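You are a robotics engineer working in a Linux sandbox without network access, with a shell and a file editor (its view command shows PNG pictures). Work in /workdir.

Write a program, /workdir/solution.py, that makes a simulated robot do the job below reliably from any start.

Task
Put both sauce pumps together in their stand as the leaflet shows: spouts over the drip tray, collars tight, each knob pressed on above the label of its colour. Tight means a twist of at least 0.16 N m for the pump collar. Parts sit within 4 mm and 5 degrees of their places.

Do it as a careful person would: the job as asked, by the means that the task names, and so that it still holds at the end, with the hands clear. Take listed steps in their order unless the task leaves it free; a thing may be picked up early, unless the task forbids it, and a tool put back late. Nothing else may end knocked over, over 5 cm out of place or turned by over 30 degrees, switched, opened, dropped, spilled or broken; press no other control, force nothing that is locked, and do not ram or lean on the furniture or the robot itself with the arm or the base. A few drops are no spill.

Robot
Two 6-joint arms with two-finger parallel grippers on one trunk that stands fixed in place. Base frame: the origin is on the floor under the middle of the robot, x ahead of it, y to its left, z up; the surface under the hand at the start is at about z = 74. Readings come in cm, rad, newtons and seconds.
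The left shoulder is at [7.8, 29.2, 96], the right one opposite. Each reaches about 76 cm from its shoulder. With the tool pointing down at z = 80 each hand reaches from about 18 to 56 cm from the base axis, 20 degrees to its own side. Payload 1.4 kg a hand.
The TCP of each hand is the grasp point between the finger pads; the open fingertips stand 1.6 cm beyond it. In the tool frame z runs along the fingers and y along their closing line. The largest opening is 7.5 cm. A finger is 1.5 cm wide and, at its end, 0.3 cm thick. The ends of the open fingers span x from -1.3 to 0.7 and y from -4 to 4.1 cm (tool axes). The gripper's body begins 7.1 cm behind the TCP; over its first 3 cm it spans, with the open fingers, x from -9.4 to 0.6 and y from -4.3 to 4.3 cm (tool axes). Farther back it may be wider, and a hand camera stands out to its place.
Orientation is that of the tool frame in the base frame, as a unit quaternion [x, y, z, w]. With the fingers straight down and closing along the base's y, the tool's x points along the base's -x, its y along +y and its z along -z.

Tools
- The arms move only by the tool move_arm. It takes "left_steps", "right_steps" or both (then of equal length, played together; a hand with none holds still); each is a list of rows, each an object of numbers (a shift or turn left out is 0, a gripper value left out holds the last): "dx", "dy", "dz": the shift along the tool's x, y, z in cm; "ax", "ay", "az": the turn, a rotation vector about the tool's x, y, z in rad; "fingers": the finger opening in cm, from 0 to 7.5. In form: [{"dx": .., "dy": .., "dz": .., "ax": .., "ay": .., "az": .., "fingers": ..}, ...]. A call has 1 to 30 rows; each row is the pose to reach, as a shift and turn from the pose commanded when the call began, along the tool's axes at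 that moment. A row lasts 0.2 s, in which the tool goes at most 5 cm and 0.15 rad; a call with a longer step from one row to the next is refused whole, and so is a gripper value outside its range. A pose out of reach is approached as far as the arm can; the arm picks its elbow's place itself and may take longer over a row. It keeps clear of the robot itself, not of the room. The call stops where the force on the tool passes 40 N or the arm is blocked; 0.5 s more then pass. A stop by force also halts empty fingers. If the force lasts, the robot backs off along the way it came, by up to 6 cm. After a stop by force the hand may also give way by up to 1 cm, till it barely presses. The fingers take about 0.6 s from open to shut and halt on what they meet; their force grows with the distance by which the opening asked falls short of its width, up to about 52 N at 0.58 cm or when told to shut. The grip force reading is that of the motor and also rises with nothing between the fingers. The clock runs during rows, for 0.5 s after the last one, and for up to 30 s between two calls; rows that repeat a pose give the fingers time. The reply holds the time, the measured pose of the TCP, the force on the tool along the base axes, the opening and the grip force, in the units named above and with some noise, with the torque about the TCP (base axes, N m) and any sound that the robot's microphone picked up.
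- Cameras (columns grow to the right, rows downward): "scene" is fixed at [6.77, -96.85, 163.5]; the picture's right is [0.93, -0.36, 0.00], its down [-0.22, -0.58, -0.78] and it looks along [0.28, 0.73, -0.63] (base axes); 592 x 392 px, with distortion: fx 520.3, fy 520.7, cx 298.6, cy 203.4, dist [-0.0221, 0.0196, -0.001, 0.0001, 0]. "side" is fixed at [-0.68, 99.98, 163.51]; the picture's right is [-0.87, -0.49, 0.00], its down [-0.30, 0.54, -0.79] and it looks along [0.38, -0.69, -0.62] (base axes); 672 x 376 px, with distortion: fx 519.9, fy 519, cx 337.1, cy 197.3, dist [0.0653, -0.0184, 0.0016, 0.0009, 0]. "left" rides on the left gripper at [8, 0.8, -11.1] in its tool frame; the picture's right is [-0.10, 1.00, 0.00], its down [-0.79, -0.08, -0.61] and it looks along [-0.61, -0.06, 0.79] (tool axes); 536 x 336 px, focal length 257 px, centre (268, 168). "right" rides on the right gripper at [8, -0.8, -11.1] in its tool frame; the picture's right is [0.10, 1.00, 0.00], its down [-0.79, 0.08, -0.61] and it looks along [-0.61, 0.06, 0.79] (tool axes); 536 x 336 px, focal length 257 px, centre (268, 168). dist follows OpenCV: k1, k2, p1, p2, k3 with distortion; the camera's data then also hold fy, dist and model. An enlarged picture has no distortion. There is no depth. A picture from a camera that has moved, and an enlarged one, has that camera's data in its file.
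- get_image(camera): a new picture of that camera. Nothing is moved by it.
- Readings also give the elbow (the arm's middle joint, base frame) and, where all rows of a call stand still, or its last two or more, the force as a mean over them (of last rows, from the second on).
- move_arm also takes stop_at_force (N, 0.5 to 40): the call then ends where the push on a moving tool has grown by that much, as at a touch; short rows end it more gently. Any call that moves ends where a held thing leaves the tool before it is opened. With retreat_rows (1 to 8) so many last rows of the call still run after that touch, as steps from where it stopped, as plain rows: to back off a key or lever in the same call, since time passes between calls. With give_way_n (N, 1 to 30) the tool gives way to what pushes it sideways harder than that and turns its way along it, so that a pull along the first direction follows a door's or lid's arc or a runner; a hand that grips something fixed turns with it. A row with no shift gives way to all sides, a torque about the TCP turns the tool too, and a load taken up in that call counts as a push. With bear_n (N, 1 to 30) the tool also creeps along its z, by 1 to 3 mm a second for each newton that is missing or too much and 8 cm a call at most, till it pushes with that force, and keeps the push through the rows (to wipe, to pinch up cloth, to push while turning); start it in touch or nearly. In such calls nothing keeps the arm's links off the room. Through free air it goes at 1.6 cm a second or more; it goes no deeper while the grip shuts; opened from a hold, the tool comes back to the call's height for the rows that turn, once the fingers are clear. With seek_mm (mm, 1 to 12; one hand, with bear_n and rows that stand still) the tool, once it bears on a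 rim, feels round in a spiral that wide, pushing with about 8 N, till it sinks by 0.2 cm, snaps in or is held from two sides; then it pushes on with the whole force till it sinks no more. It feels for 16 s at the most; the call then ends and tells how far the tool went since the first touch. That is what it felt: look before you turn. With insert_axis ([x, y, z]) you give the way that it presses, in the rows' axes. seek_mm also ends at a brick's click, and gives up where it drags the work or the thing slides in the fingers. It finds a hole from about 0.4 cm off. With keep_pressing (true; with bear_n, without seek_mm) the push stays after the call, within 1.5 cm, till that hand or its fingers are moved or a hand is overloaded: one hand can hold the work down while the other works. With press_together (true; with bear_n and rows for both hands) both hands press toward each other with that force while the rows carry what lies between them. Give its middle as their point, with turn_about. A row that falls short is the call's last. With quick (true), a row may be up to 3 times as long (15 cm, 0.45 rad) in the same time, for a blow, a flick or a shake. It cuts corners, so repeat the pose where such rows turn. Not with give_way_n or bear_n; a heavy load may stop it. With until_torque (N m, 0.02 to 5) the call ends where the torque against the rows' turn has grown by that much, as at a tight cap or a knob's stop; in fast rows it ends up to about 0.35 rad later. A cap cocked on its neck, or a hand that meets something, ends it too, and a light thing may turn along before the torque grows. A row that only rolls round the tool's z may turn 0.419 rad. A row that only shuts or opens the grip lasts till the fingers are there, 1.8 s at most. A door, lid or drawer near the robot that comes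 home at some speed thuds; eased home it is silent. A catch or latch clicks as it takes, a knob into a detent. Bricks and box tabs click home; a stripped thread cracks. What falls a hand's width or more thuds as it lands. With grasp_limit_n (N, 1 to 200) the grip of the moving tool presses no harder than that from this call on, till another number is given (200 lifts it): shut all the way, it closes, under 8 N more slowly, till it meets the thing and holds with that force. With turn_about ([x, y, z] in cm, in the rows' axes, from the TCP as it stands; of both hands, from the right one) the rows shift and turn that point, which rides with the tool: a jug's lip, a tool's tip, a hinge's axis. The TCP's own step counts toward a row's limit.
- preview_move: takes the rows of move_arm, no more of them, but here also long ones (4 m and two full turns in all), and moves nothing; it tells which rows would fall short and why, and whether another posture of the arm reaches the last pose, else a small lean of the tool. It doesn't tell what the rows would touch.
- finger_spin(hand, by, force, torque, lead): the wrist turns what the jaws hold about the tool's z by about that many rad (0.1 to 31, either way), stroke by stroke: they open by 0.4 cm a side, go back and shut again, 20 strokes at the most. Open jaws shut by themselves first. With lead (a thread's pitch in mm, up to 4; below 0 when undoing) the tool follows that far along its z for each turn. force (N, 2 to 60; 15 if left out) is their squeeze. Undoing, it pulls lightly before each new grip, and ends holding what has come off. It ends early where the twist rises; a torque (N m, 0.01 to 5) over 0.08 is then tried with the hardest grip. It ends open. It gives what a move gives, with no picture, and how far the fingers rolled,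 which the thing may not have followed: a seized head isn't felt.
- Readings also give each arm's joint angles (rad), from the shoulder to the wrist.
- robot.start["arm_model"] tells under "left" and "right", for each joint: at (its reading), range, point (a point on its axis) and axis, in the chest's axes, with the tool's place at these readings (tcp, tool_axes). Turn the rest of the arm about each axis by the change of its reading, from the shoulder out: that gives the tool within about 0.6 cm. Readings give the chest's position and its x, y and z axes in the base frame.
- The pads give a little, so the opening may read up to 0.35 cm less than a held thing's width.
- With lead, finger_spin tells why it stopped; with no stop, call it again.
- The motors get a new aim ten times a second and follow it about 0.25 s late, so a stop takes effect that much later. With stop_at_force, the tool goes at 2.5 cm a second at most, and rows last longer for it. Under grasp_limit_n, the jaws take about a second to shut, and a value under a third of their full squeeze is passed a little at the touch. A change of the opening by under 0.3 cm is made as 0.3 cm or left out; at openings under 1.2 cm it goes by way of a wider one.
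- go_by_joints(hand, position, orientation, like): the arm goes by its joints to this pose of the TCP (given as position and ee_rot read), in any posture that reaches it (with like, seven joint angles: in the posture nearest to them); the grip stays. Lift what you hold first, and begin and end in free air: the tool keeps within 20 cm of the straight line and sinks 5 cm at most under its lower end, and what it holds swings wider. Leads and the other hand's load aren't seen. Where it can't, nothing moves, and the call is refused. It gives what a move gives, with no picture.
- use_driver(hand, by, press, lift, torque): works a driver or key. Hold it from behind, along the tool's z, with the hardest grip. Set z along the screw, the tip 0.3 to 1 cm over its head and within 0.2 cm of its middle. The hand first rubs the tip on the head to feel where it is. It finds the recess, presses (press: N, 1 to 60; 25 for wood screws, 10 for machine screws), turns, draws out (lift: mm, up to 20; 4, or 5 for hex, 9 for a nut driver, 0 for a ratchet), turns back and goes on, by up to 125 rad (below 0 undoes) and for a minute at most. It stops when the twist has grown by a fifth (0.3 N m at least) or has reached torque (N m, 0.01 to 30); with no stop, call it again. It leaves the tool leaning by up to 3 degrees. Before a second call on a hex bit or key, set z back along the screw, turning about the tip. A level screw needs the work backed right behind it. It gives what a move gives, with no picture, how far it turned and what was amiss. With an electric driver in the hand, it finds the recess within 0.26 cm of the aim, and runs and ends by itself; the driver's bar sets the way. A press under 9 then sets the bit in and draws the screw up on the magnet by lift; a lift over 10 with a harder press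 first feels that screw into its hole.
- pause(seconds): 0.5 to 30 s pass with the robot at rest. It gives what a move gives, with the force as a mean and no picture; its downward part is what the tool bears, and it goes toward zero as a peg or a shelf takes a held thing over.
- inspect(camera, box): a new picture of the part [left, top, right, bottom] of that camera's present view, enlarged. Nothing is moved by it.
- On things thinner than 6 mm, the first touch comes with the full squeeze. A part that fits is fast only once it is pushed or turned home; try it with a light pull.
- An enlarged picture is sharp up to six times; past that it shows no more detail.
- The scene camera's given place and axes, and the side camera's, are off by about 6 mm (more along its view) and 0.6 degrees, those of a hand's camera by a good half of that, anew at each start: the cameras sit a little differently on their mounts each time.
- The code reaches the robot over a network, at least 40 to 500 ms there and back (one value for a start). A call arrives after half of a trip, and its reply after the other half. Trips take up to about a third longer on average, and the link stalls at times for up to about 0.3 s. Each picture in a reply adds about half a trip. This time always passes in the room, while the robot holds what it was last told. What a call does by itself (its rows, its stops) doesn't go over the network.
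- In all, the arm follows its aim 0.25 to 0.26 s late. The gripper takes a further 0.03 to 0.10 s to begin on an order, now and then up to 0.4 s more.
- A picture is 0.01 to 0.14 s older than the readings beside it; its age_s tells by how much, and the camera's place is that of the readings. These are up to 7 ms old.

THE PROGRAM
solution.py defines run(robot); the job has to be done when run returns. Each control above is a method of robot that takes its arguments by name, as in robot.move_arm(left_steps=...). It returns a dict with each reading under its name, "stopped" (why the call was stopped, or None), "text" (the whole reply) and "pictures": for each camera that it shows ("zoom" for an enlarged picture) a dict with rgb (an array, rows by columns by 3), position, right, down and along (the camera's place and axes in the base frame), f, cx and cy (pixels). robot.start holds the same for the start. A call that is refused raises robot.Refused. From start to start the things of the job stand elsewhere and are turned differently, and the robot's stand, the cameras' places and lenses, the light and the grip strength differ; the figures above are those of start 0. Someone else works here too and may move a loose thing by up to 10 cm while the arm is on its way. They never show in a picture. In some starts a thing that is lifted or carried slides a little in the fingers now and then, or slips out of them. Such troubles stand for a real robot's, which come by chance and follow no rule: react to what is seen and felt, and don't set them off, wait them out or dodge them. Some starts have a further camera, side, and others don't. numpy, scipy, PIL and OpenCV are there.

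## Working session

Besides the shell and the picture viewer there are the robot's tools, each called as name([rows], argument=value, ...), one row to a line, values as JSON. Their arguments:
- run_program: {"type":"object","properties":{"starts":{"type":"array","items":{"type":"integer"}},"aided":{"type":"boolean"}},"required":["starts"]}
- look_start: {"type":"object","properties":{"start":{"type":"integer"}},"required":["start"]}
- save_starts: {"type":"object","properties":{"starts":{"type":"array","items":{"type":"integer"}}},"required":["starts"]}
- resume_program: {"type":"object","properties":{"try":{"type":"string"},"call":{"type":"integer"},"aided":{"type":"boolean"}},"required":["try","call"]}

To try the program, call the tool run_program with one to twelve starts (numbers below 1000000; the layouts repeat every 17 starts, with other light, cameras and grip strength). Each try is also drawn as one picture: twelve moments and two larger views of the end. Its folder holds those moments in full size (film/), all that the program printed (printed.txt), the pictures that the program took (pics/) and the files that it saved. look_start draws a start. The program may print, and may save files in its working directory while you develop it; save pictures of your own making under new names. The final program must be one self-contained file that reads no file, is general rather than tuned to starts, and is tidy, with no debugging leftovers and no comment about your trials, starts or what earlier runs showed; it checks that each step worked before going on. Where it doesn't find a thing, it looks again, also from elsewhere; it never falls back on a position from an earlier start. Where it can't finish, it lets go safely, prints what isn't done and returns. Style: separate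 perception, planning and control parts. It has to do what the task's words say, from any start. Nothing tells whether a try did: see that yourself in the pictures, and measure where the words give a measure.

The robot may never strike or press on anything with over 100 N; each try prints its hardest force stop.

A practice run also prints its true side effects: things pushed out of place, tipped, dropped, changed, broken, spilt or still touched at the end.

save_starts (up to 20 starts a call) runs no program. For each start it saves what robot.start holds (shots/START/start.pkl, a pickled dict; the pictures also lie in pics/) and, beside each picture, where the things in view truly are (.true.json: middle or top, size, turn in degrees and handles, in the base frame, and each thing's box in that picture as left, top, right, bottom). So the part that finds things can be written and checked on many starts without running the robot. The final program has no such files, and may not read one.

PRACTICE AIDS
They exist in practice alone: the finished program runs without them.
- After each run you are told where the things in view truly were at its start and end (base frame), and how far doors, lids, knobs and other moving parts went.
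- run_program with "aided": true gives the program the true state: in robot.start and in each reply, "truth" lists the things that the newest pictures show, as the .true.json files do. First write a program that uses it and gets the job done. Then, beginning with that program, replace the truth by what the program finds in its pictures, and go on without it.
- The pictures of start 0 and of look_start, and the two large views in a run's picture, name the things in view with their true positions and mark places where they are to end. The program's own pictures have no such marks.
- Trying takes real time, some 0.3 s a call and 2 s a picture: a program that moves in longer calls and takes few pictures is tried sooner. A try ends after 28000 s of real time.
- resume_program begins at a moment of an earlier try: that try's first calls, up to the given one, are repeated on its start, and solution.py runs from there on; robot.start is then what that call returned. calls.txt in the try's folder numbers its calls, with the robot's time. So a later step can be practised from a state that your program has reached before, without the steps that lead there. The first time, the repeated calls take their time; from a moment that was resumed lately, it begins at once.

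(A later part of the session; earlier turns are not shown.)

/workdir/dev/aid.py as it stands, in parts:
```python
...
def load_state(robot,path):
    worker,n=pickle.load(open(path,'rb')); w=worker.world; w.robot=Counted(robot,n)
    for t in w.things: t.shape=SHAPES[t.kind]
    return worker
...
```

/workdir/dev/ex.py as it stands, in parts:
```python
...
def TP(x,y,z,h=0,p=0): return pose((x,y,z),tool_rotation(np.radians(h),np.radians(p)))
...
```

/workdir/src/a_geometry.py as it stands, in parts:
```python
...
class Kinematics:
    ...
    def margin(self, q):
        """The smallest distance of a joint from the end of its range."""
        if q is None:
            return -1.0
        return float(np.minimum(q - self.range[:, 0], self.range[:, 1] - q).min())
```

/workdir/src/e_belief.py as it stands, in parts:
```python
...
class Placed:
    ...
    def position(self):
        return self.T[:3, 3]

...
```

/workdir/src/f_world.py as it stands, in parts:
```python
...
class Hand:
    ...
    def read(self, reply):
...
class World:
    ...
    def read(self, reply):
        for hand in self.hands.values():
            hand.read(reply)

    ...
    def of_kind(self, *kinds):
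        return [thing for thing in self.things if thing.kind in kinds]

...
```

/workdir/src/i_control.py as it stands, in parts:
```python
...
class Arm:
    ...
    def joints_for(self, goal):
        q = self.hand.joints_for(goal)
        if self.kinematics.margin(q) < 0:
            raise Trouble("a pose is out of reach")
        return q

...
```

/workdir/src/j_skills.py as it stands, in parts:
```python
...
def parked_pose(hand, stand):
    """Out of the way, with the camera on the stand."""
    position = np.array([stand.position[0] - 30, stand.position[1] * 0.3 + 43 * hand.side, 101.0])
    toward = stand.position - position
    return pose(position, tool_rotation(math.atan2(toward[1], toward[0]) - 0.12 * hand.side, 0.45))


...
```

```bash
cd /workdir; cat src/f_world.py
```

```text
from c_parts import *  # build:drop
from e_belief import *  # build:drop

# ---------------------------------------------------------------- perception: the world

HANDS = {"left": 1, "right": -1}
OPEN = 7.5


class Hand:
    """Where a hand truly is, from its readings and the arm's hidden errors.

    The errors are: the place of the base, and for each joint an offset, a sag under load, a gain and some play.
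    """

    PLAY = np.array([0.001, 0.0013, 0.0013, 0.001, 0.001, 0.001])
    SIGMAS = np.concatenate([[0.9, 0.6, 0.2, 0.006, 0.01, 0.005], [0.008, 0.008, 0.008, 0.04, 0.035, 0.055],
                             [0, 0.0007, 0.0007, 0.01, 0.01, 0.01], [0.003] * 6, PLAY])

    def __init__(self, belief, name, start):
        self.belief, self.name, self.side = belief, name, HANDS[name]
        self.kinematics = Kinematics(start["arm_model"][name], start["chest position"], start["chest axes"])
        self.value, self.q, self.opening = np.zeros(30), None, OPEN
        belief.add(self, self.SIGMAS)
        self.read(start)

    def read(self, reply):
        q = np.array(reply[self.name + "_joint angles"], float)[Kinematics.MOVING]
        if self.q is not None:
            kept = np.concatenate([np.ones(24), np.exp(-np.abs(q - self.q) / 0.03)])
            self.value = self.value * kept
            self.belief.redefine(self, self.belief.spread_over(self, np.diag(kept)), self.SIGMAS * np.sqrt(1.00001 - kept ** 2))
        self.q, self.opening, self.known = q, float(reply[self.name + "_opening"]), None
        self.nominal = self.kinematics.forward(q)
        self.rounding = pose(self.nominal[:3, :3].T @ (reply[self.name + "_position"] - self.nominal[:3, 3]))
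        self.terms = self.error_terms(q)

    def error_terms(self, q):
        return np.array([np.ones(6), self.kinematics.load(q), q - self.kinematics.at, np.ones(6)])

    def base(self):
        at = pose(self.kinematics.base)
        return nudged(at, self.value[:6]) @ inverse(at)

    def true_joints(self, q, terms):
        return q + (self.value[6:].reshape(4, 6) * terms).sum(0)

    def pose_at(self, q):
        return self.base() @ self.kinematics.forward(self.true_joints(q, self.error_terms(q)))

    def joints_for(self, T):
        """The readings at which the hand truly has this pose; None if it is too far."""
        true = self.kinematics.inverse(inverse(self.base()) @ T)
        return None if true is None else 2 * true - self.true_joints(true, self.error_terms(true))

    def solved(self):
        if self.known is None or not np.array_equal(self.known[0], self.value):
            q, base = self.true_joints(self.q, self.terms), self.base()
            points, axes, T = self.kinematics.joints_in_space(q)
            points, axes = apply(base, points), axes @ base[:3, :3].T
            self.known = self.value.copy(), base @ T @ self.rounding, np.vstack([np.cross(points, axes).T, axes.T]), points
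        return self.known[1:]

    @property
    def T(self):
        return self.solved()[0]

    @property
    def shape(self):
        return hand_shape(round(self.opening, 1), self.side, 0.12)

    def nudge(self, change):
        self.value = self.value + change

    def twist(self):
        joints = self.solved()[1]
        return self.belief.spread_over(self, np.hstack([twist_about(self.kinematics.base)] + [joints * t for t in self.terms]))

    def links(self):
        """The arm, roughly, in the base frame."""
        p, wrist = self.solved()[2], apply(self.T, self.kinematics.wrist_in_tool)
        lens = apply(self.T, LENS + [0.6, 0.8 * self.side, -1.6])
        return Body(Shape([rod(p[0], p[1] + UP, 5, ""), rod(p[1], p[2], 4.5, ""), rod(p[2] + 3 * UP, p[3], 5, ""),
                           rod(p[3], wrist, 4.2, ""), rod(wrist, 2.2 * p[4] - 1.2 * wrist, 3.6, ""),
                           rod(lens, lens + UP, 1.2, "")]), np.eye(4))


class Body:
    def __init__(self, shape, T):
        self.shape, self.T = shape, T


class Thing(Placed):
    def __init__(self, belief, kind, T, sigmas, colour=None):
        super().__init__(belief, T, sigmas)
        self.kind, self.shape, self.colour = kind, SHAPES[kind], colour
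        self.name = kind if colour is None else f"{colour} {kind}"

    def points(self):
        return apply(self.T, self.shape.surface(2.0))


class Camera(Placed):
    def __init__(self, belief, name, data, hand=None):
        picture = Picture(data)
        self.name, self.f, self.centre, self.size = name, picture.f, picture.centre, picture.size
        if hand is None:
            super().__init__(belief, picture.stated, [0.7] * 3 + [0.009] * 3)
        else:
            self.mount = inverse(hand.nominal @ hand.rounding) @ picture.stated
            super().__init__(belief, self.mount, [0.2] * 3 + [0.005] * 3, hand)
            self.jolt(self.T, [0.15, 0.15, 0.5, 0, 0, 0])

    def frame(self, points=None, most=6.0):
        """The box of the picture that holds these points, or None if they are out of view."""
        if points is None:
            return [0.0, 0.0, *map(float, self.size)]
        local = apply(inverse(self.T), points)
        local = local[local[:, 2] > 2]
        pixels = self.centre + 0.5 + self.f * local[:, :2] / local[:, 2:]
        if np.all((pixels > 0) & (pixels < self.size), axis=1).sum() < 0.25 * len(points):
            return None
        low, high = np.maximum(pixels.min(0), 0), np.minimum(pixels.max(0), self.size)
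        half = self.size / 2 * np.clip((1.1 * (high - low) / self.size).max(), 1 / most, 1)
        middle = np.clip((low + high) / 2, half, self.size - half)
        return [float(v) for v in np.clip(np.concatenate([middle - half, middle + half]), 0, np.tile(self.size, 2))]


class World:
    """All that is known of the scene, kept up to date by fitting it to pictures."""

    def __init__(self, robot):
        self.robot, self.belief = robot, Belief()
        self.hands = {name: Hand(self.belief, name, robot.start) for name in HANDS}
        self.cameras = {name: Camera(self.belief, name, data, self.hands.get(name))
                        for name, data in robot.start["pictures"].items()}
        self.things, self.clutter = [], []

    def read(self, reply):
        for hand in self.hands.values():
            hand.read(reply)

    def add(self, kind, T, sigmas, colour=None):
        self.things.append(Thing(self.belief, kind, T, sigmas, colour))
        return self.things[-1]

    def of_kind(self, *kinds):
        return [thing for thing in self.things if thing.kind in kinds]

    def blockers(self):
        return self.things + self.clutter + list(self.hands.values()) + [hand.links() for hand in self.hands.values()]

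    def picture(self, camera, box):
        picture = Picture(self.robot.inspect(camera=camera.name, box=box)["pictures"]["zoom"])
        hand = camera.carrier
        if hand is not None:
            hand.rounding, hand.known = inverse(hand.nominal) @ picture.stated @ inverse(camera.mount), None
        return picture

    def fit(self, camera, picture, things, widest=200.0):
        """Fit the belief to a picture; returns how well each thing's edges were met."""
        alignment = Alignment(self.belief, picture, camera, things, self.blockers()).run(widest)
        good = alignment.score > 0.3 and alignment.surprise < 7
        self.note(camera, alignment, good)  # build:drop
        if not good:
            alignment.reject()
            return {thing: 0.0 for thing in alignment.support}
        alignment.accept()
        return alignment.support

    def note(self, camera, alignment, good):  # build:drop
        pass  # build:drop

    def look(self, camera, points, things):
        box = camera.frame(points)
        return {} if box is None else self.fit(camera, self.picture(camera, box), things)

    def find_fingers(self, hand):
        """Fit the hand's camera to its own open fingers."""
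        camera = self.cameras[hand.name]
        fingers = Rider(finger_edges(hand.opening), hand)
        picture = self.picture(camera, camera.frame(apply(hand.T, [(0, y, z) for y in (-6, 6) for z in (-3.5, 3.5)])))
        alignment = Alignment(self.belief, picture, camera, [fingers], []).run()
        self.note(camera, alignment, alignment.score > 0.6)  # build:drop
        if alignment.score > 0.6:
            alignment.accept()
        else:
            alignment.reject()
        return alignment.score > 0.6


class Rider:
    """A shape that is fixed to a hand."""

    def __init__(self, shape, hand):
        self.shape, self.hand, self.twist = shape, hand, hand.twist

    @property
    def T(self):
        return self.hand.T
```

```bash
cd /workdir; cat src/h_planning.py
```

```text
from f_world import *  # build:drop

# ---------------------------------------------------------------- planning: room for the hand


class Relief:
    """The height of all that stands on the table, grown by several margins."""

    CELL, CORNER, CELLS = 0.25, np.array([5.0, -80.0]), np.array([400, 640])
    MARGINS = (0.1, 0.3, 0.6, 1.0, 1.8)

    def __init__(self, world, without=(), extra=()):
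        bodies = [t for t in world.things if t not in without and not in_hand(t)] + world.clutter + list(extra)
        points = np.vstack([apply(body.T, body.shape.surface(0.2 if body.shape.radius < 18 else 0.4)) for body in bodies])
        height = np.zeros(self.CELLS, np.float32)
        np.maximum.at(height, self.cells(points), points[:, 2])
        self.layers = []
        for margin in self.MARGINS:
            size = 2 * int(margin / self.CELL) + 1
            self.layers.append(cv2.dilate(height, cv2.getStructuringElement(cv2.MORPH_ELLIPSE, (size, size))))

    def cells(self, points):
        return tuple(np.clip(((points[:, :2] - self.CORNER) / self.CELL).astype(int), 0, self.CELLS - 1).T)

    def headroom(self, points, level):
        """For each point, how high it is over whatever stands within that level's margin."""
        return points[:, 2] - self.layers[level][self.cells(points)]

    def clearance(self, points, may_skim):
        """The widest margin that the points keep; those marked may pass close over things."""
        cells, kept = self.cells(points), 0.0
        for margin, layer in zip(self.MARGINS, self.layers):
            if np.any(points[:, 2] - np.where(may_skim, 0.05, margin) < np.maximum(layer[cells], TABLE)):
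                break
            kept = margin
        return kept


def in_hand(thing):
    while isinstance(thing, Thing):
        thing = thing.carrier
    return thing is not None


@functools.lru_cache(maxsize=64)
def hand_cloud(opening, side):
    """Points on the hand, densest at the fingertips."""
    shape = hand_shape(opening, side)
    fine, coarse = shape.surface(0.3), shape.surface(0.9)
    return np.vstack([fine[fine[:, 2] > -1.5], coarse[coarse[:, 2] <= -1.5]])


def arm_spheres(hand, q):
    """Centres of spheres, 5 cm in radius, that cover the forearm, the wrist and the hand."""
    p, _, T = hand.kinematics.joints_in_space(q)
    s = np.linspace(0, 1, 6)[:, None]
    return np.vstack([p[2] + s * (p[3] - p[2]), p[4], apply(T, [(-4.4, 0, -17), (-4.4, 0, -10), (-3, 0, -4), (6, 0, -11)])])


BALL = 5 * unit([(x, y, -z) for x in (-1, 0, 1) for y in (-1, 0, 1) for z in (0.1, 1)])


def arm_cloud(hand, q):
    return (arm_spheres(hand, q)[:8, None] + BALL).reshape(-1, 3)


def ease(hand, T):
    """How comfortably the arm takes this pose: the least room, in rad, that a joint has left."""
    kinematics = hand.kinematics
    q = kinematics.inverse(T)
    if q is None:
        return -1.0
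    return min(kinematics.margin(q), 0.5 * (q[2] - kinematics.stretched) - 0.1)


# ---------------------------------------------------------------- planning: grasps


class Hold:
    """A way to hold a kind of thing.

    The pads close on the vertical line through at, and the fingertips reach down to the height tips.
    headings are the directions, in the thing's frame, in which the hand may lean; None means any.
    """

    def __init__(self, at, tips, width, opening, headings=None):
        self.at, self.tips, self.width, self.opening, self.headings = at, tips, width, opening, headings


PAD = np.array([-0.45, 0.0, 0.35])
HOLDS = {
    "tray": [Hold((x, 0), 0.6, 0.38, 2.0, (heading,)) for heading, x in ((0, -0.4), (math.pi, 0.4))],
    "jar": [Hold((0, y), 5.7, 0.3, 2.2, (0, math.pi)) for y in (-4.33, 4.33)],
    "lid": [Hold((NECK_X, 0), 1.35, 3.5, 5.2)],
    "barrel": [Hold((0, 0), 8.85, 3.38, 5.2)],
    "plunger": [Hold((0, 0), 11.0, 1.02, 3.0)],
    "collar": [Hold((0, 0), 0.55, 4.6, 6.2)],
    "knob": [Hold((0, 0), 1.2, 3.8, 5.6)],
}


class Grasp:
    """A hold with the hand's heading and pitch; tool is the hand's pose in the thing's frame."""

    def __init__(self, hold, heading, pitch):
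        self.hold, self.heading, self.pitch = hold, heading, pitch
        R = tool_rotation(heading, pitch)
        position = np.append(hold.at, 0) - R @ PAD
        position[2] = hold.tips + 1.6 * math.cos(pitch) + 0.45 * math.sin(pitch)
        self.tool = pose(position, R)
        self.contact = self.tool @ pose(PAD)


@functools.lru_cache(maxsize=None)
def grasps_for(kind, pitch):
    """All grasps at this pitch in which the hand itself keeps off the thing."""
    shape, found = SHAPES[kind], []
    for hold in HOLDS[kind]:
        for heading in hold.headings or np.radians(np.arange(0, 360, 10)):
            grasp = Grasp(hold, heading, pitch)
            if shape.period == 0 and found or all(
                    shape.distance(apply(grasp.tool, cloud[(cloud[:, 2] < depth)])).min() > room
                    for cloud, depth, room in ((hand_cloud(hold.opening, 1), 2, 0.15), (hand_cloud(hold.width, -1), -3.5, 0.05),
                                               (hand_cloud(hold.opening, -1), -6, 0.5))):
                found.append(grasp)
    return found


def grasp_cost(hand, relief, T, hold, rise):
    """What speaks against the hand being at T with this hold and going straight up from there; inf if it can't."""
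    room = min(ease(hand, T), ease(hand, shifted(T, rise * UP)))
    if room < 0.04:
        return math.inf
    cloud = hand_cloud(hold.opening, hand.side)
    clearance = relief.clearance(apply(T, cloud), cloud[:, 2] > -0.5)
    if clearance == 0:
        return math.inf
    q = hand.kinematics.inverse(T)
    if relief.headroom(arm_cloud(hand, q), -1).min() < 0:
        return math.inf
    return 0.6 / clearance + 0.35 / min(room, 0.45) + 0.4 * abs(q[4] - math.pi / 2)


PITCHES = [math.radians(p) for p in range(10, 72, 4)]


class Transfer:
    """One hand takes a thing with the grasp pick and sets it down at goal with the grasp place."""

    def __init__(self, cost, hand=None, pick=None, place=None, goal=None):
        self.cost, self.hand, self.pick, self.place, self.goal = cost, hand, pick, place, goal


class Station:
    """A pose of a thing, with the cost of each grasp on it there."""

    def __init__(self, kind, T, relief, rise):
        self.kind, self.T, self.relief, self.rise, self.costs = kind, T, relief, rise, {}

    def options(self, hand, pitch):
        if (hand, pitch) not in self.costs:
            self.costs[hand, pitch] = np.array([grasp_cost(hand, self.relief, self.T @ g.tool, g.hold, self.rise)
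                                                for g in grasps_for(self.kind, pitch)])
        return self.costs[hand, pitch]


def best_transfer(hands, source, targets, pitches=PITCHES):
    best = Transfer(math.inf)
    for hand in hands:
        for pitch in pitches:
            grasps, picks = grasps_for(source.kind, pitch), source.options(hand, pitch)
            if not np.isfinite(picks).any():
                continue
            for target in targets:
                places = target.options(hand, pitch)
                if SHAPES[source.kind].period == 0:
                    i, j = picks.argmin(), places.argmin()
                else:
                    i = j = (picks + places).argmin()
                cost = picks[i] + places[j] + 4 * (pitch - 0.65) ** 2
                if cost < best.cost:
                    best = Transfer(cost, hand, grasps[i], grasps[j], target.T)
    return best


# ---------------------------------------------------------------- planning: paths


def joint_line(a, b, step=0.05):
    return [a + s * (b - a) for s in np.linspace(0, 1, 2 + int(np.abs(b - a).max() / step))[1:]]


def straight_path(hand, start, end, step=1.0):
    """Joint readings that take the hand along a straight line, or None."""
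    distance, angle = gap(start, end)
    path = [hand.joints_for(blend(start, end, s)) for s in np.linspace(0, 1, 2 + int(max(distance, 25 * angle) / step))[1:]]
    return None if any(hand.kinematics.margin(q) < 0.005 for q in path) else path


def plan_path(world, hand, goal, held=None):
    """Up, across and down to the goal, clear of everything; None if there is no such way."""
    relief = Relief(world)
    cloud = hand_shape(round(hand.opening), hand.side).surface(1.6)
    if held is not None:
        cloud = np.vstack([cloud, apply(held.value, held.shape.surface(1.2))])
    others = np.vstack([arm_spheres(other, other.q) for other in world.hands.values() if other is not hand])

    def free(q):
        points = np.vstack([apply(hand.pose_at(q), cloud), arm_cloud(hand, q)])
        apart = np.linalg.norm(arm_spheres(hand, q)[:, None] - others, axis=2).min()
        return points[:, 2].min() > TABLE + 2 and relief.headroom(points, -1).min() > 1.5 and apart > 11.5

    def ladder(T):
        rungs = [[hand.joints_for(T)]]
        for height in range(2, 32, 2):
            q = hand.joints_for(shifted(T, height * UP))
            if hand.kinematics.margin(q) < 0.02:
                break
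            rungs.append(rungs[-1] + [q])
        return [rung for rung in rungs if free(rung[-1])]

    if hand.kinematics.margin(hand.joints_for(goal)) < 0.005:
        return None
    ups, downs = ladder(hand.T), ladder(goal)
    pairs = [(ups[min(k, len(ups) - 1)], downs[min(k, len(downs) - 1)]) for k in (0, 1, 2, 4, 6, 9, 15)] if ups and downs else []
    for arch in (0, 0.25, 0.5, 0.8):
        for up, down in pairs:
            across = joint_line(up[-1], down[-1], 0.03)
            bow = arch * np.sin(np.linspace(0, math.pi, len(across) + 1)[1:]) ** 0.7
            across = [q + b * np.array([0, -0.8, 0, 0.3, 0, 0]) for q, b in zip(across, np.nan_to_num(bow))]
            if all(hand.kinematics.margin(q) > 0.01 and free(q) for q in across):
                return up[1:] + across + down[-2::-1]
    return None
```

```bash
cd /workdir; cat src/i_control.py src/j_skills.py; cat dev/aid.py dev/fit1.py solution.py
```

```text
from h_planning import *  # build:drop

# ---------------------------------------------------------------- control


class Trouble(Exception):
    """A step did not work as planned."""


class Arm:
    """Drives one soft arm so that its hand gets to true poses.

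    The command is the wanted joint readings, plus a learnt bias against sag, plus the offset that makes the
    joints' springs give a wanted force. A small tremor keeps the joints from sticking.
    """

    STIFFNESS = np.array([80.0, 80.0, 80.0, 10.0, 10.0, 10.0])
    TREMOR = np.array([9, 19, -19, 21, 12, 12]) / 1000

    def __init__(self, world, hand):
        self.world, self.hand, self.kinematics = world, hand, hand.kinematics
        self.command, self.bias = hand.q.copy(), np.zeros(6)
        self.reply = world.robot.start

    def send(self, commands, fingers=None, **options):
        """Play these joint commands, a row each. Returns whether all rows ran."""
        for first in range(0, len(commands), 30):
            rows, start = [], inverse(self.kinematics.forward(self.command))
            for q in commands[first:first + 30]:
                step = start @ self.kinematics.forward(q)
                rows.append(dict(zip(("dx", "dy", "dz", "ax", "ay", "az"), map(float, [*step[:3, 3], *rotvec(step)]))))
                if fingers is not None:
                    rows[-1]["fingers"] = float(fingers)
            self.reply = self.world.robot.move_arm(**{self.hand.name + "_steps": rows}, **options)
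            self.world.read(self.reply)
            self.command = self.hand.q.copy() if self.reply["stopped"] else q
            if self.reply["stopped"]:
                return False
        return True

    def paced(self, path, speed):
        """Commands along a joint path at up to speed (cm a row), easing in and out."""
        path = np.vstack([self.command, path])
        poses = [self.kinematics.forward(q) for q in path]
        lengths = np.array([max(d, 30 * a, 1e-6) for d, a in map(gap, poses, poses[1:])])
        along = np.concatenate([[0], np.cumsum(lengths)])
        s = np.linspace(0, 1, 2 + int(1.25 * along[-1] / speed))[1:]
        s = s - 0.25 * np.sin(2 * math.pi * s) / (2 * math.pi)
        return np.column_stack([np.interp(s * along[-1], along, column) for column in path.T])

    def offset_for(self, q, wrench, at):
        """The command offset with which the hand exerts wrench (N, N m) at the point at."""
        points, axes, _ = self.kinematics.joints_in_space(q)
        return (np.cross(axes, at - points) @ wrench[:3] / 100 + axes @ wrench[3:]) / self.STIFFNESS

    def shiver(self, commands, strength=1.0):
        """The commands with the tremor laid over them; it dies away at the last one."""
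        sizes = np.concatenate([[0.5], np.full(len(commands) - 1, 0.9), np.linspace(1, 0.3, 7), [0]])
        commands = np.vstack([commands] + [commands[-1]] * 8)
        return commands + (sizes * (-1.0) ** np.arange(len(sizes))[::-1])[:, None] * strength * self.TREMOR

    def error(self, goal, point):
        """How far a point (tool frame) is from where goal would have it, and the turn that is missing."""
        T = self.hand.T
        return apply(goal, point) - apply(T, point), rotvec(goal[:3, :3] @ T[:3, :3].T)

    def joints_for(self, goal):
        q = self.hand.joints_for(goal)
        if self.kinematics.margin(q) < 0:
            raise Trouble("a pose is out of reach")
        return q

    def travel(self, goal, held=None, fingers=None):
        path = plan_path(self.world, self.hand, goal, held)
        if path is None:
            raise Trouble("there is no free way for the hand")
        if not self.send(self.paced(np.array(path) + self.bias, 2.5 if held else 3.5), fingers):
            raise Trouble("the arm met something on its way")

    def glide(self, goal, speed=0.5, fingers=None, tremor=1.0):
        """Go straight to the goal, slowly."""
        path = straight_path(self.hand, self.hand.T, goal)
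        if path is None:
            raise Trouble("a pose is out of reach")
        commands = self.paced(np.array(path) + self.bias, speed)
        return self.send(self.shiver(commands, tremor) if tremor else commands, fingers)

    def aim(self, goal, push=0.0, at=None, tremor=1.0, speed=0.4):
        """Command the goal, bearing down at the point at with push newtons."""
        q = self.joints_for(goal)
        offset = self.offset_for(q, np.array([0, 0, -push, 0, 0, 0]), at) if push else 0
        return self.send(self.shiver(self.paced([q + self.bias + offset], speed), tremor))

    def learn(self, goal, gain=0.5):
        self.bias += gain * np.clip(self.joints_for(goal) - self.hand.q, -0.02, 0.02)

    def settle(self, goal, point=(0, 0, 0), within=0.08, rounds=6):
        """Correct the command in free air until the point (tool frame) is near its place. Returns what is left."""
        for k in range(rounds + 1):
            shift, turn = self.error(goal, point)
            miss = max(np.linalg.norm(shift * [1, 1, 0.4]), 5 * np.linalg.norm(turn))
            self.trace(k, shift, turn, miss)  # build:drop
            if miss < within or k == rounds:
                return miss
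            off = np.abs(self.joints_for(goal) - self.hand.q) / self.TREMOR
            if k:
                self.learn(goal)
            self.aim(goal, tremor=np.clip(off / 0.12, 0.3, 1) if k else 1.0)

    def trace(self, *what):  # build:drop
        pass  # build:drop

    def set_fingers(self, opening, limit=200.0):
        self.send([self.command] * 3, opening, grasp_limit_n=limit)
from i_control import *  # build:drop

# ---------------------------------------------------------------- skills: taking, fitting and letting go


def parked_pose(hand, stand):
    """Out of the way, with the camera on the stand."""
    position = np.array([stand.position[0] - 30, stand.position[1] * 0.3 + 43 * hand.side, 101.0])
    toward = stand.position - position
    return pose(position, tool_rotation(math.atan2(toward[1], toward[0]) - 0.12 * hand.side, 0.45))


def around(frame, radius, low, high):
    return apply(frame, [(x, y, z) for x in (-radius, radius) for y in (-radius, radius) for z in (low, high)])


class Worker:
    def __init__(self, world):
        self.world = world
        self.arms = {hand: Arm(world, hand) for hand in world.hands.values()}

    def log(self, *what):  # build:drop
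        pass  # build:drop

    def park(self, hand):
        goal = parked_pose(hand, self.world.of_kind("stand")[0])
        if gap(goal, hand.T)[0] > 4:
            self.arms[hand].travel(goal)

    def watch(self, hand, points, things, others=True):
        """Look at the points with the hand's own camera, and with the others. Returns each thing's supports."""
        seen = {thing: [] for thing in things}
        for camera in sorted(self.world.cameras.values(), key=lambda c: c.carrier is not hand):
            if others or camera.carrier is hand:
                for thing, support in self.world.look(camera, points, things).items():
                    seen[thing].append(support)
        return seen

    def take(self, thing, hand, grasp):
        world, arm, hold = self.world, self.arms[hand], grasp.hold
        for other in self.arms:
            if other is not hand:
                self.park(other)
        rise = thing.points()[:, 2].max() - thing.position[2] - hold.tips + 2.0
        arm.travel(shifted(thing.T @ grasp.tool, rise * UP), fingers=hold.opening)
        thing.jolt(flat_pose(*thing.position), [0.1, 0.1, 0, 0, 0, 0.01 * bool(thing.shape.period)])
        self.watch(hand, thing.points(), world.things, others=False)
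        arm.settle(shifted(thing.T @ grasp.tool, rise * UP), within=0.15, rounds=3)
        arm.glide(thing.T @ grasp.tool)
        self.watch(hand, thing.points(), [thing], others=False)
        arm.settle(thing.T @ grasp.tool, within=0.1, rounds=4)
        arm.set_fingers(0)
        self.log("closed", hand.opening, arm.reply[hand.name + "_finger_force"])  # build:drop
        if not -0.4 < hand.opening - hold.width < 0.2:
            raise Trouble(f"the fingers missed the {thing.name}")
        self.attach(thing, hand, grasp)
        arm.glide(shifted(hand.T, 4 * UP), 1.0, tremor=0)

    def attach(self, thing, hand, grasp):
        """The pads have centred and squared the thing."""
        thing.hand_to(hand, np.zeros(6))
        pads = hand.T @ pose(PAD)
        thing.jolt(pads, [0.06, 0.3, 0.06, 0.05, 0.012, 0.05])
        upright = hand.T[:3, :3].T @ UP
        into = thing.value
        side = apply(into, [*grasp.hold.at, grasp.contact[2, 3]])[1]
        rows = thing.motion_in(hand, pads)
        matrix, residual = [rows[1], np.cross(into[:3, 2], [0, 1, 0]) @ rows[3:]], [-side, -into[1, 2]]
        if grasp.hold.headings:
            matrix.append(np.cross(into[:3, 0], [0, 1, 0]) @ rows[3:])
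            residual.append(-into[1, 0])
        self.world.belief.measure(np.array(matrix), np.array(residual), [0.04, 0.012, 0.015][:len(matrix)])

    def tool_for(self, thing, goal, heading):
        """The hand's pose that puts the held thing at goal; a round thing is turned for the hand's heading."""
        tool = goal @ inverse(thing.value)
        if thing.shape.period == 0:
            turn = heading - math.atan2(-tool[0, 1], tool[1, 1])
            tool = goal @ flat_pose(0, 0, 0, turn) @ inverse(thing.value)
        return tool

    def let_go(self, thing, hand, hold, support, sigmas):
        arm = self.arms[hand]
        thing.hand_to(support, np.zeros(6))
        arm.set_fingers(hold.opening)
        thing.jolt(thing.T, sigmas)
        rise = thing.points()[:, 2].max() - thing.position[2] - hold.tips + 2.0
        arm.glide(shifted(hand.T, rise * UP), 0.8)
"""dev helpers: world from truth, debug hooks"""
import sys,os,time,pickle,signal; sys.path[:0]=['/workdir/src','/workdir/dev']
from i_control import *
from models import from_truth
from ex import watchdog
cv2.setNumThreads(1); np.set_printoptions(precision=2,suppress=True,linewidth=200)
N=[0]; VERBOSE=[True]
def note(self,camera,a,good):
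    N[0]+=1; im=a.picture.rgb[...,::-1].copy()
    for t,o in a.outlines.items():
        for p in o.pixels: cv2.circle(im,tuple(np.rint(p*16).astype(int)),11,(0,255,0) if good else (0,0,255),-1,cv2.LINE_AA,4)
    cv2.imwrite(f'v{N[0]:03d}_{camera.name}.jpg',im)
    if VERBOSE[0]: print(f'  v{N[0]} {camera.name} x{a.picture.f/camera.f:.1f} s{a.score:.2f} u{a.surprise:.1f}','' if good else 'REJ',' '.join(f"{getattr(t,'kind','fing')[:4]}{s*100:.0f}" for t,s in a.support.items()))
World.note=note
def TP(x,y,z,h=0,p=0): return pose((x,y,z),tool_rotation(np.radians(h),np.radians(p)))
def true_pose(truth,thing):
    c=[T for k,T in map(from_truth,truth) if k==thing.kind]
    return min(c,key=lambda T:np.linalg.norm(T[:3,3]-thing.position)) if c else None
def world_from_truth(robot):
    w=World(robot); truth=robot.start['truth']
    for t in truth:
        k,T=from_truth(t)
        if k: w.add(k,T,[.05,.05,.01,.001,.001,.01 if SHAPES[k].period else 0],t['name'].split()[0] if k=='knob' else None)
    r=np.mean([t.position for t in w.of_kind('plunger')],0); w.add('rack',flat_pose(r[0],r[1]+2.75,74),[.1,.1,.01,.001,.001,.005])
    for c in w.cameras.values():
        if c.carrier is None: w.look(c,None,w.things)
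    st=w.add('stand',flat_pose(r[0]+16.5,r[1]-23.5,74),[1.5,1.5,.01,.001,.001,.01])
    c=w.cameras['scene']; p=w.picture(c,c.frame(apply(st.T,[(x,y,0) for x in(-18,12) for y in (-16,16)]))); w.fit(c,p,[st])
    w.clutter.append(Body(Shape([Solid(rect(-2,8,-21,21),0,27,rect(6,8,-21,21))]),flat_pose(st.position[0]+17,st.position[1]-3,74)))
    return w
def look_pose(side,target,dist,h,p,off=20):
    R=tool_rotation(h,p); t=LENS+[0,.8*side,0]+dist*np.array([-math.sin(np.radians(off)),0,math.cos(np.radians(off))])
    return pose(np.array(target)-R@t,R)
def calibrate(w,arms):
    for a in arms.values():
        w.find_fingers(a.hand); w.look(w.cameras[a.hand.name],None,w.things)
    for a in arms.values():
        s=a.hand.side; c=w.cameras[a.hand.name]
        for T in (TP(36,s*24,100,0,-10),TP(52,s*28,96,-s*35,30),TP(48,s*16,94,s*20,25),TP(30,s*44,100,-s*35,10)):
            if s>0 or abs(T[1,3])>0:
                try: a.travel(T)
                except Trouble as e: print('cal',e); continue
                w.look(c,None,w.things)
from j_skills import *
Worker.log=lambda s,*a:print('  ',*a)
TR=[]
def _trace(s,k,sh,tu,miss):
    if k==0: TR.clear()
    TR.append(round(10*float(miss),1))
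Arm.trace=_trace
class Counted:
    def __init__(s,robot,n=0): s._r=robot; s.n=n; s.start=robot.start; s.Refused=robot.Refused; s.truth=robot.start.get('truth')
    def __getattr__(s,name):
        f=getattr(s._r,name)
        def g(**k):
            s.n+=1; r=f(**k); s.truth=r.get('truth') or s.truth
            for line in r.get('text','').split('\n'):
                if line.startswith(('sound','heard')) : print('   SOUND',line)
            if r.get('stopped'): print('   STOP',r['stopped'][:90])
            return r
        return g
def save_state(worker,tag):
    w=worker.world; r=w.robot; w.robot=None
    for a in worker.arms.values(): a.reply={k:v for k,v in a.reply.items() if k!='pictures'}
    sh=[t.shape for t in w.things]
    for t in w.things: t.shape=None
    pickle.dump((worker,r.n),open(f'state_{tag}.pkl','wb')); w.robot=r
    for t,s in zip(w.things,sh): t.shape=s
    print('SAVED',tag,'call',r.n)
def load_state(robot,path):
    worker,n=pickle.load(open(path,'rb')); w=worker.world; w.robot=Counted(robot,n)
    for t in w.things: t.shape=SHAPES[t.kind]
    return worker
def check(w,t):
    c=[x for x in w.robot.truth if from_truth(x)[0]==t.kind]
    if c:
        x=min(c,key=lambda x:np.linalg.norm(from_truth(x)[1][:3,3]-t.position)); T=from_truth(x)[1]
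        print('   TRUE',t.kind,T[:3,3],'yaw %.0f'%np.degrees(yaw_of(T)),'tilt',x.get('tilt'),'est',t.position,'yaw %.1f tilt %.1f'%(np.degrees(yaw_of(t.T)),np.degrees(tilt_of(t.T))))
from aid import *
def fit(W,thing,support,seats,entry,near,final=True,step=.5,depth_ok=.15,release=True):
    w=W.world; t0=time.time()
    src=Station(thing.kind,thing.T,Relief(w,[thing]),8); R=Relief(w,[thing])
    tg=[Station(thing.kind,support.T@s,R,entry+3) for s in seats]
    tr=best_transfer(w.hands.values(),src,tg)
    print('PLAN',thing.kind,tr.cost,tr.hand and (tr.hand.name,round(np.degrees(tr.pick.pitch)),round(np.degrees(yaw_of(thing.T)+tr.pick.heading)),round(np.degrees(yaw_of(tr.goal)+tr.place.heading))),round(time.time()-t0,1))
    if tr.hand is None: return False
    hand=tr.hand; arm=W.arms[hand]; seat=inverse(support.T)@tr.goal; heading=yaw_of(tr.goal)+tr.place.heading
    W.take(thing,hand,tr.pick); print('   settle',TR)
    W.watch(hand,thing.points(),[thing],others=False); check(w,thing)
    goal=lambda h:W.tool_for(thing,support.T@seat@pose((0,0,h)),heading)
    rel=lambda:(inverse(support.T@seat)@thing.T)
    arm.travel(goal(entry+2.5),thing)
    box=lambda:np.vstack([thing.points(),around(support.T@seat,thing.shape.radius*.6 if thing.shape.period else 3,entry-3,entry)])
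    W.watch(hand,box(),[thing]+near,others=False)
    arm.glide(goal(entry+.8)); arm.learn(goal(entry+.8))
    W.watch(hand,box(),[thing]+near); print('   doubt',10*thing.doubt(support,thing.T)[:3],np.degrees(thing.doubt(support,thing.T)[3:]))
    arm.settle(goal(entry+.5),thing.value[:3,3],.07); print('   settle',TR,rel()[:3,3]); check(w,thing)
    push=0; stall=0
    for k in range(40):
        h=rel()[2,3]; st=step if h>entry-.8 else 1.5
        arm.aim(goal(max(h-st,-.3)),push,thing.position); r=rel()
        print('   down',r[:3,3],np.degrees(rotvec(r))[:2],push,arm.reply[hand.name+'_wrist_force'])
        if h-r[2,3]<.1: stall+=1; push+=1.5
        else: stall=0; push=0
        if stall>=3: break
    W.watch(hand,box(),[thing]+near); print('   end',rel()[:3,3]); check(w,thing)
    W.cur=dict(thing=thing,hand=hand,seat=seat,heading=heading,support=support,hold=tr.pick.hold,grasp=tr.pick)
    if not release: return True
    arm.aim(goal(rel()[2,3]))
    W.let_go(thing,hand,tr.pick.hold,support,[.08,.08,.1,.01,.01,.01]); W.watch(hand,thing.points(),[thing]+near); r=rel(); print('   released',r[:3,3],np.degrees(rotvec(r))); check(w,thing)
    return True
import sys; sys.path.insert(0,'/workdir/dev')
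from fit1 import *
def run(robot):
    watchdog(900); t0=time.time(); robot=Counted(robot); VERBOSE[0]=False
    w=world_from_truth(robot); W=Worker(w)
    calibrate(w,{h.name:a for h,a in W.arms.items()}); save_state(W,'cal'); VERBOSE[0]=True
    st=w.of_kind('stand')[0]
    fit(W,w.of_kind('tray')[0],st,[flat_pose(LEDGE_X,0,STAND_FLOOR,a) for a in (0,math.pi)],.7,[st]); save_state(W,'tray')
    for j in w.of_kind('jar'):
        s=np.sign(j.position[1]-st.position[1])
        fit(W,j,st,[flat_pose(0,s*BAY_Y,STAND_FLOOR,a) for a in (0,math.pi)],5.1,[st])
    save_state(W,'jars'); print(time.time()-t0)
```

View /workdir/start0/pics/000_scene.png

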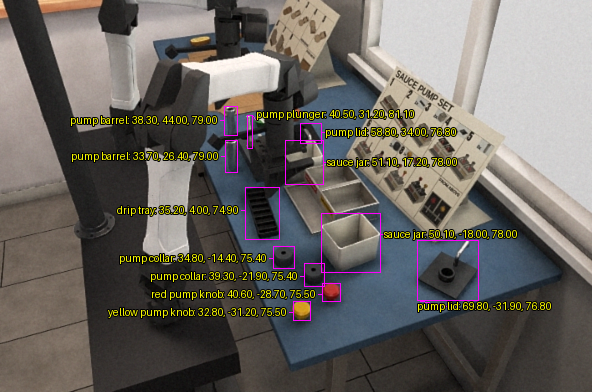

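```bash
cd /workdir; cat dev/models.py | head -60; cat dev/ex.py | head -20; cat > /tmp/dbg.py <<'E'
import sys; sys.path.insert(0,'/workdir/dev')
from fit1 import *
class R: start={}; Refused=Exception
W=load_state(R,'/workdir/runs/016_start0/state_cal.pkl'); w=W.world
st=w.of_kind('stand')[0]
for h in w.hands.values():
    print(h.name,h.q,h.T[:3,3]); print(h.kinematics.range.T)
    g=parked_pose(h,st); print(g[:3,3],h.joints_for(g),h.kinematics.margin(h.joints_for(g)))
    for T in (TP(36,h.side*24,100,0,-10),TP(30,h.side*44,100,-h.side*35,10)): print(h.joints_for(T))
E
timeout 100 python3 /tmp/dbg.py; cat runs/016_start0/printed.txt | tail -30
```

```text
import sys; sys.path.insert(0,'/workdir/src')
from b_shapes import *
D=dict(
 st_a=6.1,st_b=10.5,st_h=5.0,st_ia=5.7,st_y0=.6,st_y1=10.1,st_f=.4,st_lx=-12.4,st_lh=1.2,st_li=-12.0,st_lb=10.1,lab_w=3.5,lab_z0=2.2,lab_z1=4.4,lab_y=5.3,
 jar_a=5.5,jar_b=4.5,jar_r=.8,jar_h=8.0,jar_w=.3,jar_a0=5.5,jar_b0=4.5,
 tr_a=2.65,tr_b=9.5,tr_r=.6,tr_h=1.8,tr_w=.25,tr_s=2.35,tr_rw=.18,tr_rh=1.7,
 lid_a=5.7,lid_b=4.7,lid_z0=.6,lid_z1=.9,nk_x=1.0,nk_r=1.8,nk_i=1.38,nk_h=2.6,sp_x=-3.4,sp_r=.45,sp_z=5.2,sp_x1=-8.9,sp_z1=3.8,sp_b=1.0,sp_zb=4.2,sp_x2=-8.2,
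 br_r=1.3,br_R=1.6,br_z=9.2,br_h=10.1,br_i=1.0,br_c=1.2,br_t=1.5,
 pl_R=.95,pl_z=3.0,pl_r=.5,pl_h=13.4,pl_t=.42,
 co_r=2.27,co_h=2.75,co_z=2.5,co_t=2.1,co_i=.58,
 kn_r=1.1,kn_z=1.5,kn_R=1.9,kn_z2=2.5,kn_h=3.0,kn_t=1.45,
 rk_a=2.2,rk_b=11.0,rk_h=3.0,rk_r=1.08,rk_R=1.45)
def build(D):
    g=type('o',(),D); S={}
    bay=lambda s:rect(-g.st_ia,g.st_ia,*sorted((s*g.st_y0,s*g.st_y1)))
    marks=section_lines(centred(2*g.st_a,2*g.st_b),g.st_h)+section_lines(centred(2*g.st_a,2*g.st_b),0)
    for s in (1,-1):
        marks+=[straight_line(np.array([x,s*g.st_b,0.]),np.array([x,s*g.st_b,g.st_h])) for x in (-g.st_a,g.st_a)]
        c=[np.array([-g.st_a-.02,s*g.lab_y+y,z]) for y,z in ((-g.lab_w,g.lab_z0),(g.lab_w,g.lab_z0),(g.lab_w,g.lab_z1),(-g.lab_w,g.lab_z1))]
        marks+=[straight_line(c[i],c[(i+1)%4]) for i in range(4)]
    S['stand']=Shape([Solid(rect(-g.st_a,g.st_a,*sorted((0,s*g.st_b))),g.st_f,g.st_h,hole=bay(s),lines='T') for s in (1,-1)]+
        [Solid(rect(g.st_lx,g.st_a,-g.st_b,g.st_b),0,g.st_f,lines='b'),
         Solid(rect(g.st_lx,-g.st_a,-g.st_b,g.st_b),g.st_f,g.st_lh,hole=rect(g.st_li,-g.st_a,-g.st_lb,g.st_lb),lines='tT')],marks)
    S['jar']=Shape([Solid(centred(2*g.jar_a0,2*g.jar_b0,g.jar_r),0,g.jar_h,centred(2*g.jar_a,2*g.jar_b,g.jar_r),hole=centred(2*(g.jar_a-g.jar_w),2*(g.jar_b-g.jar_w),g.jar_r-g.jar_w),lines='btsT'),
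        Solid(centred(2*g.jar_a-.5,2*g.jar_b-.5,g.jar_r),0,.3,lines='')],period=math.pi)
    S['tray']=Shape([Solid(centred(2*g.tr_a,2*g.tr_b,g.tr_r),0,g.tr_h,hole=centred(2*(g.tr_a-g.tr_w),2*(g.tr_b-g.tr_w),g.tr_r-g.tr_w),lines='btsT'),
        Solid(centred(2*g.tr_a-.5,2*g.tr_b-.5,g.tr_r),0,.2,lines='')]+
        [Solid(rect(-g.tr_a+g.tr_w,g.tr_a-g.tr_w,k*g.tr_s-g.tr_rw,k*g.tr_s+g.tr_rw),.2,g.tr_rh,lines='t') for k in range(-3,4)],period=math.pi)
    path=[(g.sp_x,0,g.lid_z1),(g.sp_x,0,g.sp_zb),(g.sp_x-g.sp_b,0,g.sp_z),(g.sp_x2,0,g.sp_z),(g.sp_x1,0,g.sp_z-.6),(g.sp_x1,0,g.sp_z1)]
    S['lid']=Shape([Solid(centred(2*g.lid_a,2*g.lid_b),g.lid_z0,g.lid_z1,hole=disc(g.nk_i,g.nk_x),lines='bt'),Solid(centred(10.2,8.2,.5),0,g.lid_z0,hole=centred(9.6,7.6,.2),lines=''),
        Solid(disc(g.nk_r,g.nk_x),g.lid_z1,g.nk_h,hole=disc(g.nk_i,g.nk_x),lines='btsT')]+[rod(a,b,g.sp_r,'s' if i in(0,2) else '') for i,(a,b) in enumerate(zip(path,path[1:]))])
    S['barrel']=Shape([Solid(disc(g.br_r),0,g.br_z,lines='bs'),Solid(disc(g.br_R),g.br_z,g.br_h-.1,hole=disc(g.br_i),lines='bsT'),Solid(disc(g.br_R),g.br_h-.1,g.br_h,disc(g.br_t),hole=disc(g.br_c),lines='btT')],period=0)
    S['plunger']=Shape([Solid(disc(g.pl_R),0,g.pl_z),Solid(disc(g.pl_r),g.pl_z,g.pl_h-.1,lines='s'),Solid(disc(g.pl_r),g.pl_h-.1,g.pl_h,disc(g.pl_t),lines='t')],period=0)
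    S['collar']=Shape([Solid(disc(g.co_r),0,g.co_z,hole=disc(1.85),lines='bs'),Solid(disc(g.co_r),g.co_z,g.co_h,disc(g.co_t),hole=disc(g.co_i),lines='btT')],period=0)
    S['knob']=Shape([Solid(disc(g.kn_r),0,g.kn_z,lines='bs'),Solid(disc(g.kn_R),g.kn_z,g.kn_z2),Solid(disc(g.kn_R),g.kn_z2,g.kn_h,disc(g.kn_t),lines='ts')],period=0)
    S['rack']=Shape([Solid(rect(-g.rk_a,g.rk_a,-g.rk_b+k*g.rk_b/2,-g.rk_b+(k+1)*g.rk_b/2),0,g.rk_h,hole=disc(g.rk_R if k%2 else g.rk_r,0,-8.25+5.5*k),lines='T') for k in range(4)],
        Solid(centred(2*g.rk_a,2*g.rk_b),0,g.rk_h).creases())
    return S
def finger(side,opening):
    y=lambda a,b:sorted((side*(opening/2+a),side*(opening/2+b)))
    return [Solid(rect(-4.5,.6,*y(0,1.6)),-4.,1.7,rect(-1.1,.3,*y(0,.35))),Solid(rect(-8.5,.6,*y(0,3.3)),-7.2,-4.,rect(-4.5,.6,*y(0,1.6)))]
def gripper(opening):
    return Shape(finger(1,opening)+finger(-1,opening)+[Solid(rect(-9.4,.7,-4.5,4.5),-10.5,-7.0)])
def from_truth(t):
    n=t['name']; c=np.array(t['centre']); yaw=np.radians(t.get('yaw',0))
    for k in ('jar','lid','barrel','plunger','tray','collar','knob'):
        if n.endswith(k) and ('pump' in n or 'sauce' in n or 'drip' in n):
            z=t['foot_top_z'][0]
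            if k in('jar','lid','tray'): yaw+=math.pi/2
            T=flat_pose(c[0],c[1],z,yaw)
            if k=='lid': T=T@pose((1.85,0,0))
            return k,T
    return None,None
import sys,pickle,time; sys.path.insert(0,'/workdir/src')
from a_geometry import *
np.set_printoptions(precision=2,suppress=True,linewidth=200)
class XArm:
    def __init__(s,robot,h):
        s.robot,s.h=robot,h; st=robot.start
        s.K=Kinematics(st['arm_model'][h],st['chest position'],st['chest axes']) if 'arm_model' in st else None
        s.read(st); s.cmd=s.T.copy()
    def read(s,r):
        s.r=r; s.T=pose(r[s.h+'_position'],Rotation.from_quat(r[s.h+'_ee_rot']).as_matrix())
        s.q=np.array(r[s.h+'_joint angles'])[Kinematics.MOVING]; s.F=np.array(r[s.h+'_wrist_force'])
    def rows(s,Ts,fingers=None,**k):
        rows=[]
        for T in Ts:
            D=inverse(s.cmd)@T; v=rotvec(D)
            row=dict(zip(('dx','dy','dz','ax','ay','az'),map(float,[*D[:3,3],*v])))
            if fingers is not None: row['fingers']=fingers
            rows.append(row)
        r=s.robot.move_arm(**{s.h+'_steps':rows},**k); s.read(r); s.cmd=Ts[-1].copy()
        if r['stopped']: print('STOP',r['stopped']); s.cmd=s.T.copy()
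left [-0.5   0.    1.72  1.29  1.4  -1.1 ] [30.21 44.04 99.91]
[[-2.58 -1.54  0.03 -1.54  0.03 -2.06]
 [ 3.02  2.06  3.05  1.54  3.11  2.06]]
[ 26.5   43.45 101.  ] [-0.74 -0.08  1.77  1.51  1.12 -1.83] 0.025769306068126552
[0.15 0.42 1.26 1.57 1.52 0.15]
[-0.5  -0.01  1.73  1.29  1.4  -1.11]
right [-0.48  0.03  1.7   1.31  1.4  -1.07] [ 30.32 -44.01  99.94]
[[-2.58 -1.54  0.03 -1.54  0.03 -2.06]
 [ 3.02  2.06  3.05  1.54  3.11  2.06]]
[ 26.5  -42.55 101.  ] [-0.69 -0.07  1.77  1.53  1.11 -1.78] 0.005499544400957124
[0.15 0.47 1.21 1.62 1.52 0.16]
[-0.49  0.03  1.7   1.32  1.4  -1.08]
cal there is no free way for the hand
cal there is no free way for the hand
SAVED cal call 19
PLAN tray 2.7996748478976743 ('left', 34, -6, 0) 0.4
Traceback (most recent call last):
  File "solution.py", line 8, in run
    fit(W,w.of_kind('tray')[0],st,[flat_pose(LEDGE_X,0,STAND_FLOOR,a) for a in (0,math.pi)],.7,[st]); save_state(W,'tray')
    ~~~^^^^^^^^^^^^^^^^^^^^^^^^^^^^^^^^^^^^^^^^^^^^^^^^^^^^^^^^^^^^^^^^^^^^^^^^^^^^^^^^^^^^^^^^^^^^^
  File "/workdir/dev/fit1.py", line 10, in fit
    W.take(thing,hand,tr.pick); print('   settle',TR)
    ~~~~~~^^^^^^^^^^^^^^^^^^^^
  File "/workdir/src/j_skills.py", line 43, in take
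    self.park(other)
    ~~~~~~~~~^^^^^^^
  File "/workdir/src/j_skills.py", line 28, in park
    self.arms[hand].travel(goal)
    ~~~~~~~~~~~~~~~~~~~~~~^^^^^^
  File "/workdir/src/i_control.py", line 76, in travel
    raise Trouble("there is no free way for the hand")
i_control.Trouble: there is no free way for the hand
```

```bash
cd /workdir; python3 - <<'E'
import re
p='src/j_skills.py'; s=open(p).read()
s=s.replace("np.array([stand.position[0] - 30, stand.position[1] * 0.3 + 43 * hand.side, 101.0])","np.array([32.0, 44.0 * hand.side, 98.0])").replace("- 0.12 * hand.side, 0.45))","+ 0.25 * hand.side, 0.5))")
open(p,'w').write(s)
p='dev/aid.py'; s=open(p).read()
s=s.replace("TP(36,s*24,100,0,-10)","TP(36,s*24,99,0,5)")
open(p,'w').write(s)
E
timeout 100 python3 /tmp/dbg.py
```

```text
left [-0.5   0.    1.72  1.29  1.4  -1.1 ] [30.21 44.04 99.91]
[[-2.58 -1.54  0.03 -1.54  0.03 -2.06]
 [ 3.02  2.06  3.05  1.54  3.11  2.06]]
[32. 44. 98.] [-0.66  0.    1.81  1.2   1.06 -1.44] 0.33171803628137564
[0.15 0.42 1.26 1.57 1.52 0.15]
[-0.5  -0.01  1.73  1.29  1.4  -1.11]
right [-0.48  0.03  1.7   1.31  1.4  -1.07] [ 30.32 -44.01  99.94]
[[-2.58 -1.54  0.03 -1.54  0.03 -2.06]
 [ 3.02  2.06  3.05  1.54  3.11  2.06]]
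[ 32. -44.  98.] [-0.64  0.04  1.78  1.24  1.05 -1.43] 0.2920880023323271
[0.15 0.47 1.21 1.62 1.52 0.16]
[-0.49  0.03  1.7   1.32  1.4  -1.08]
```

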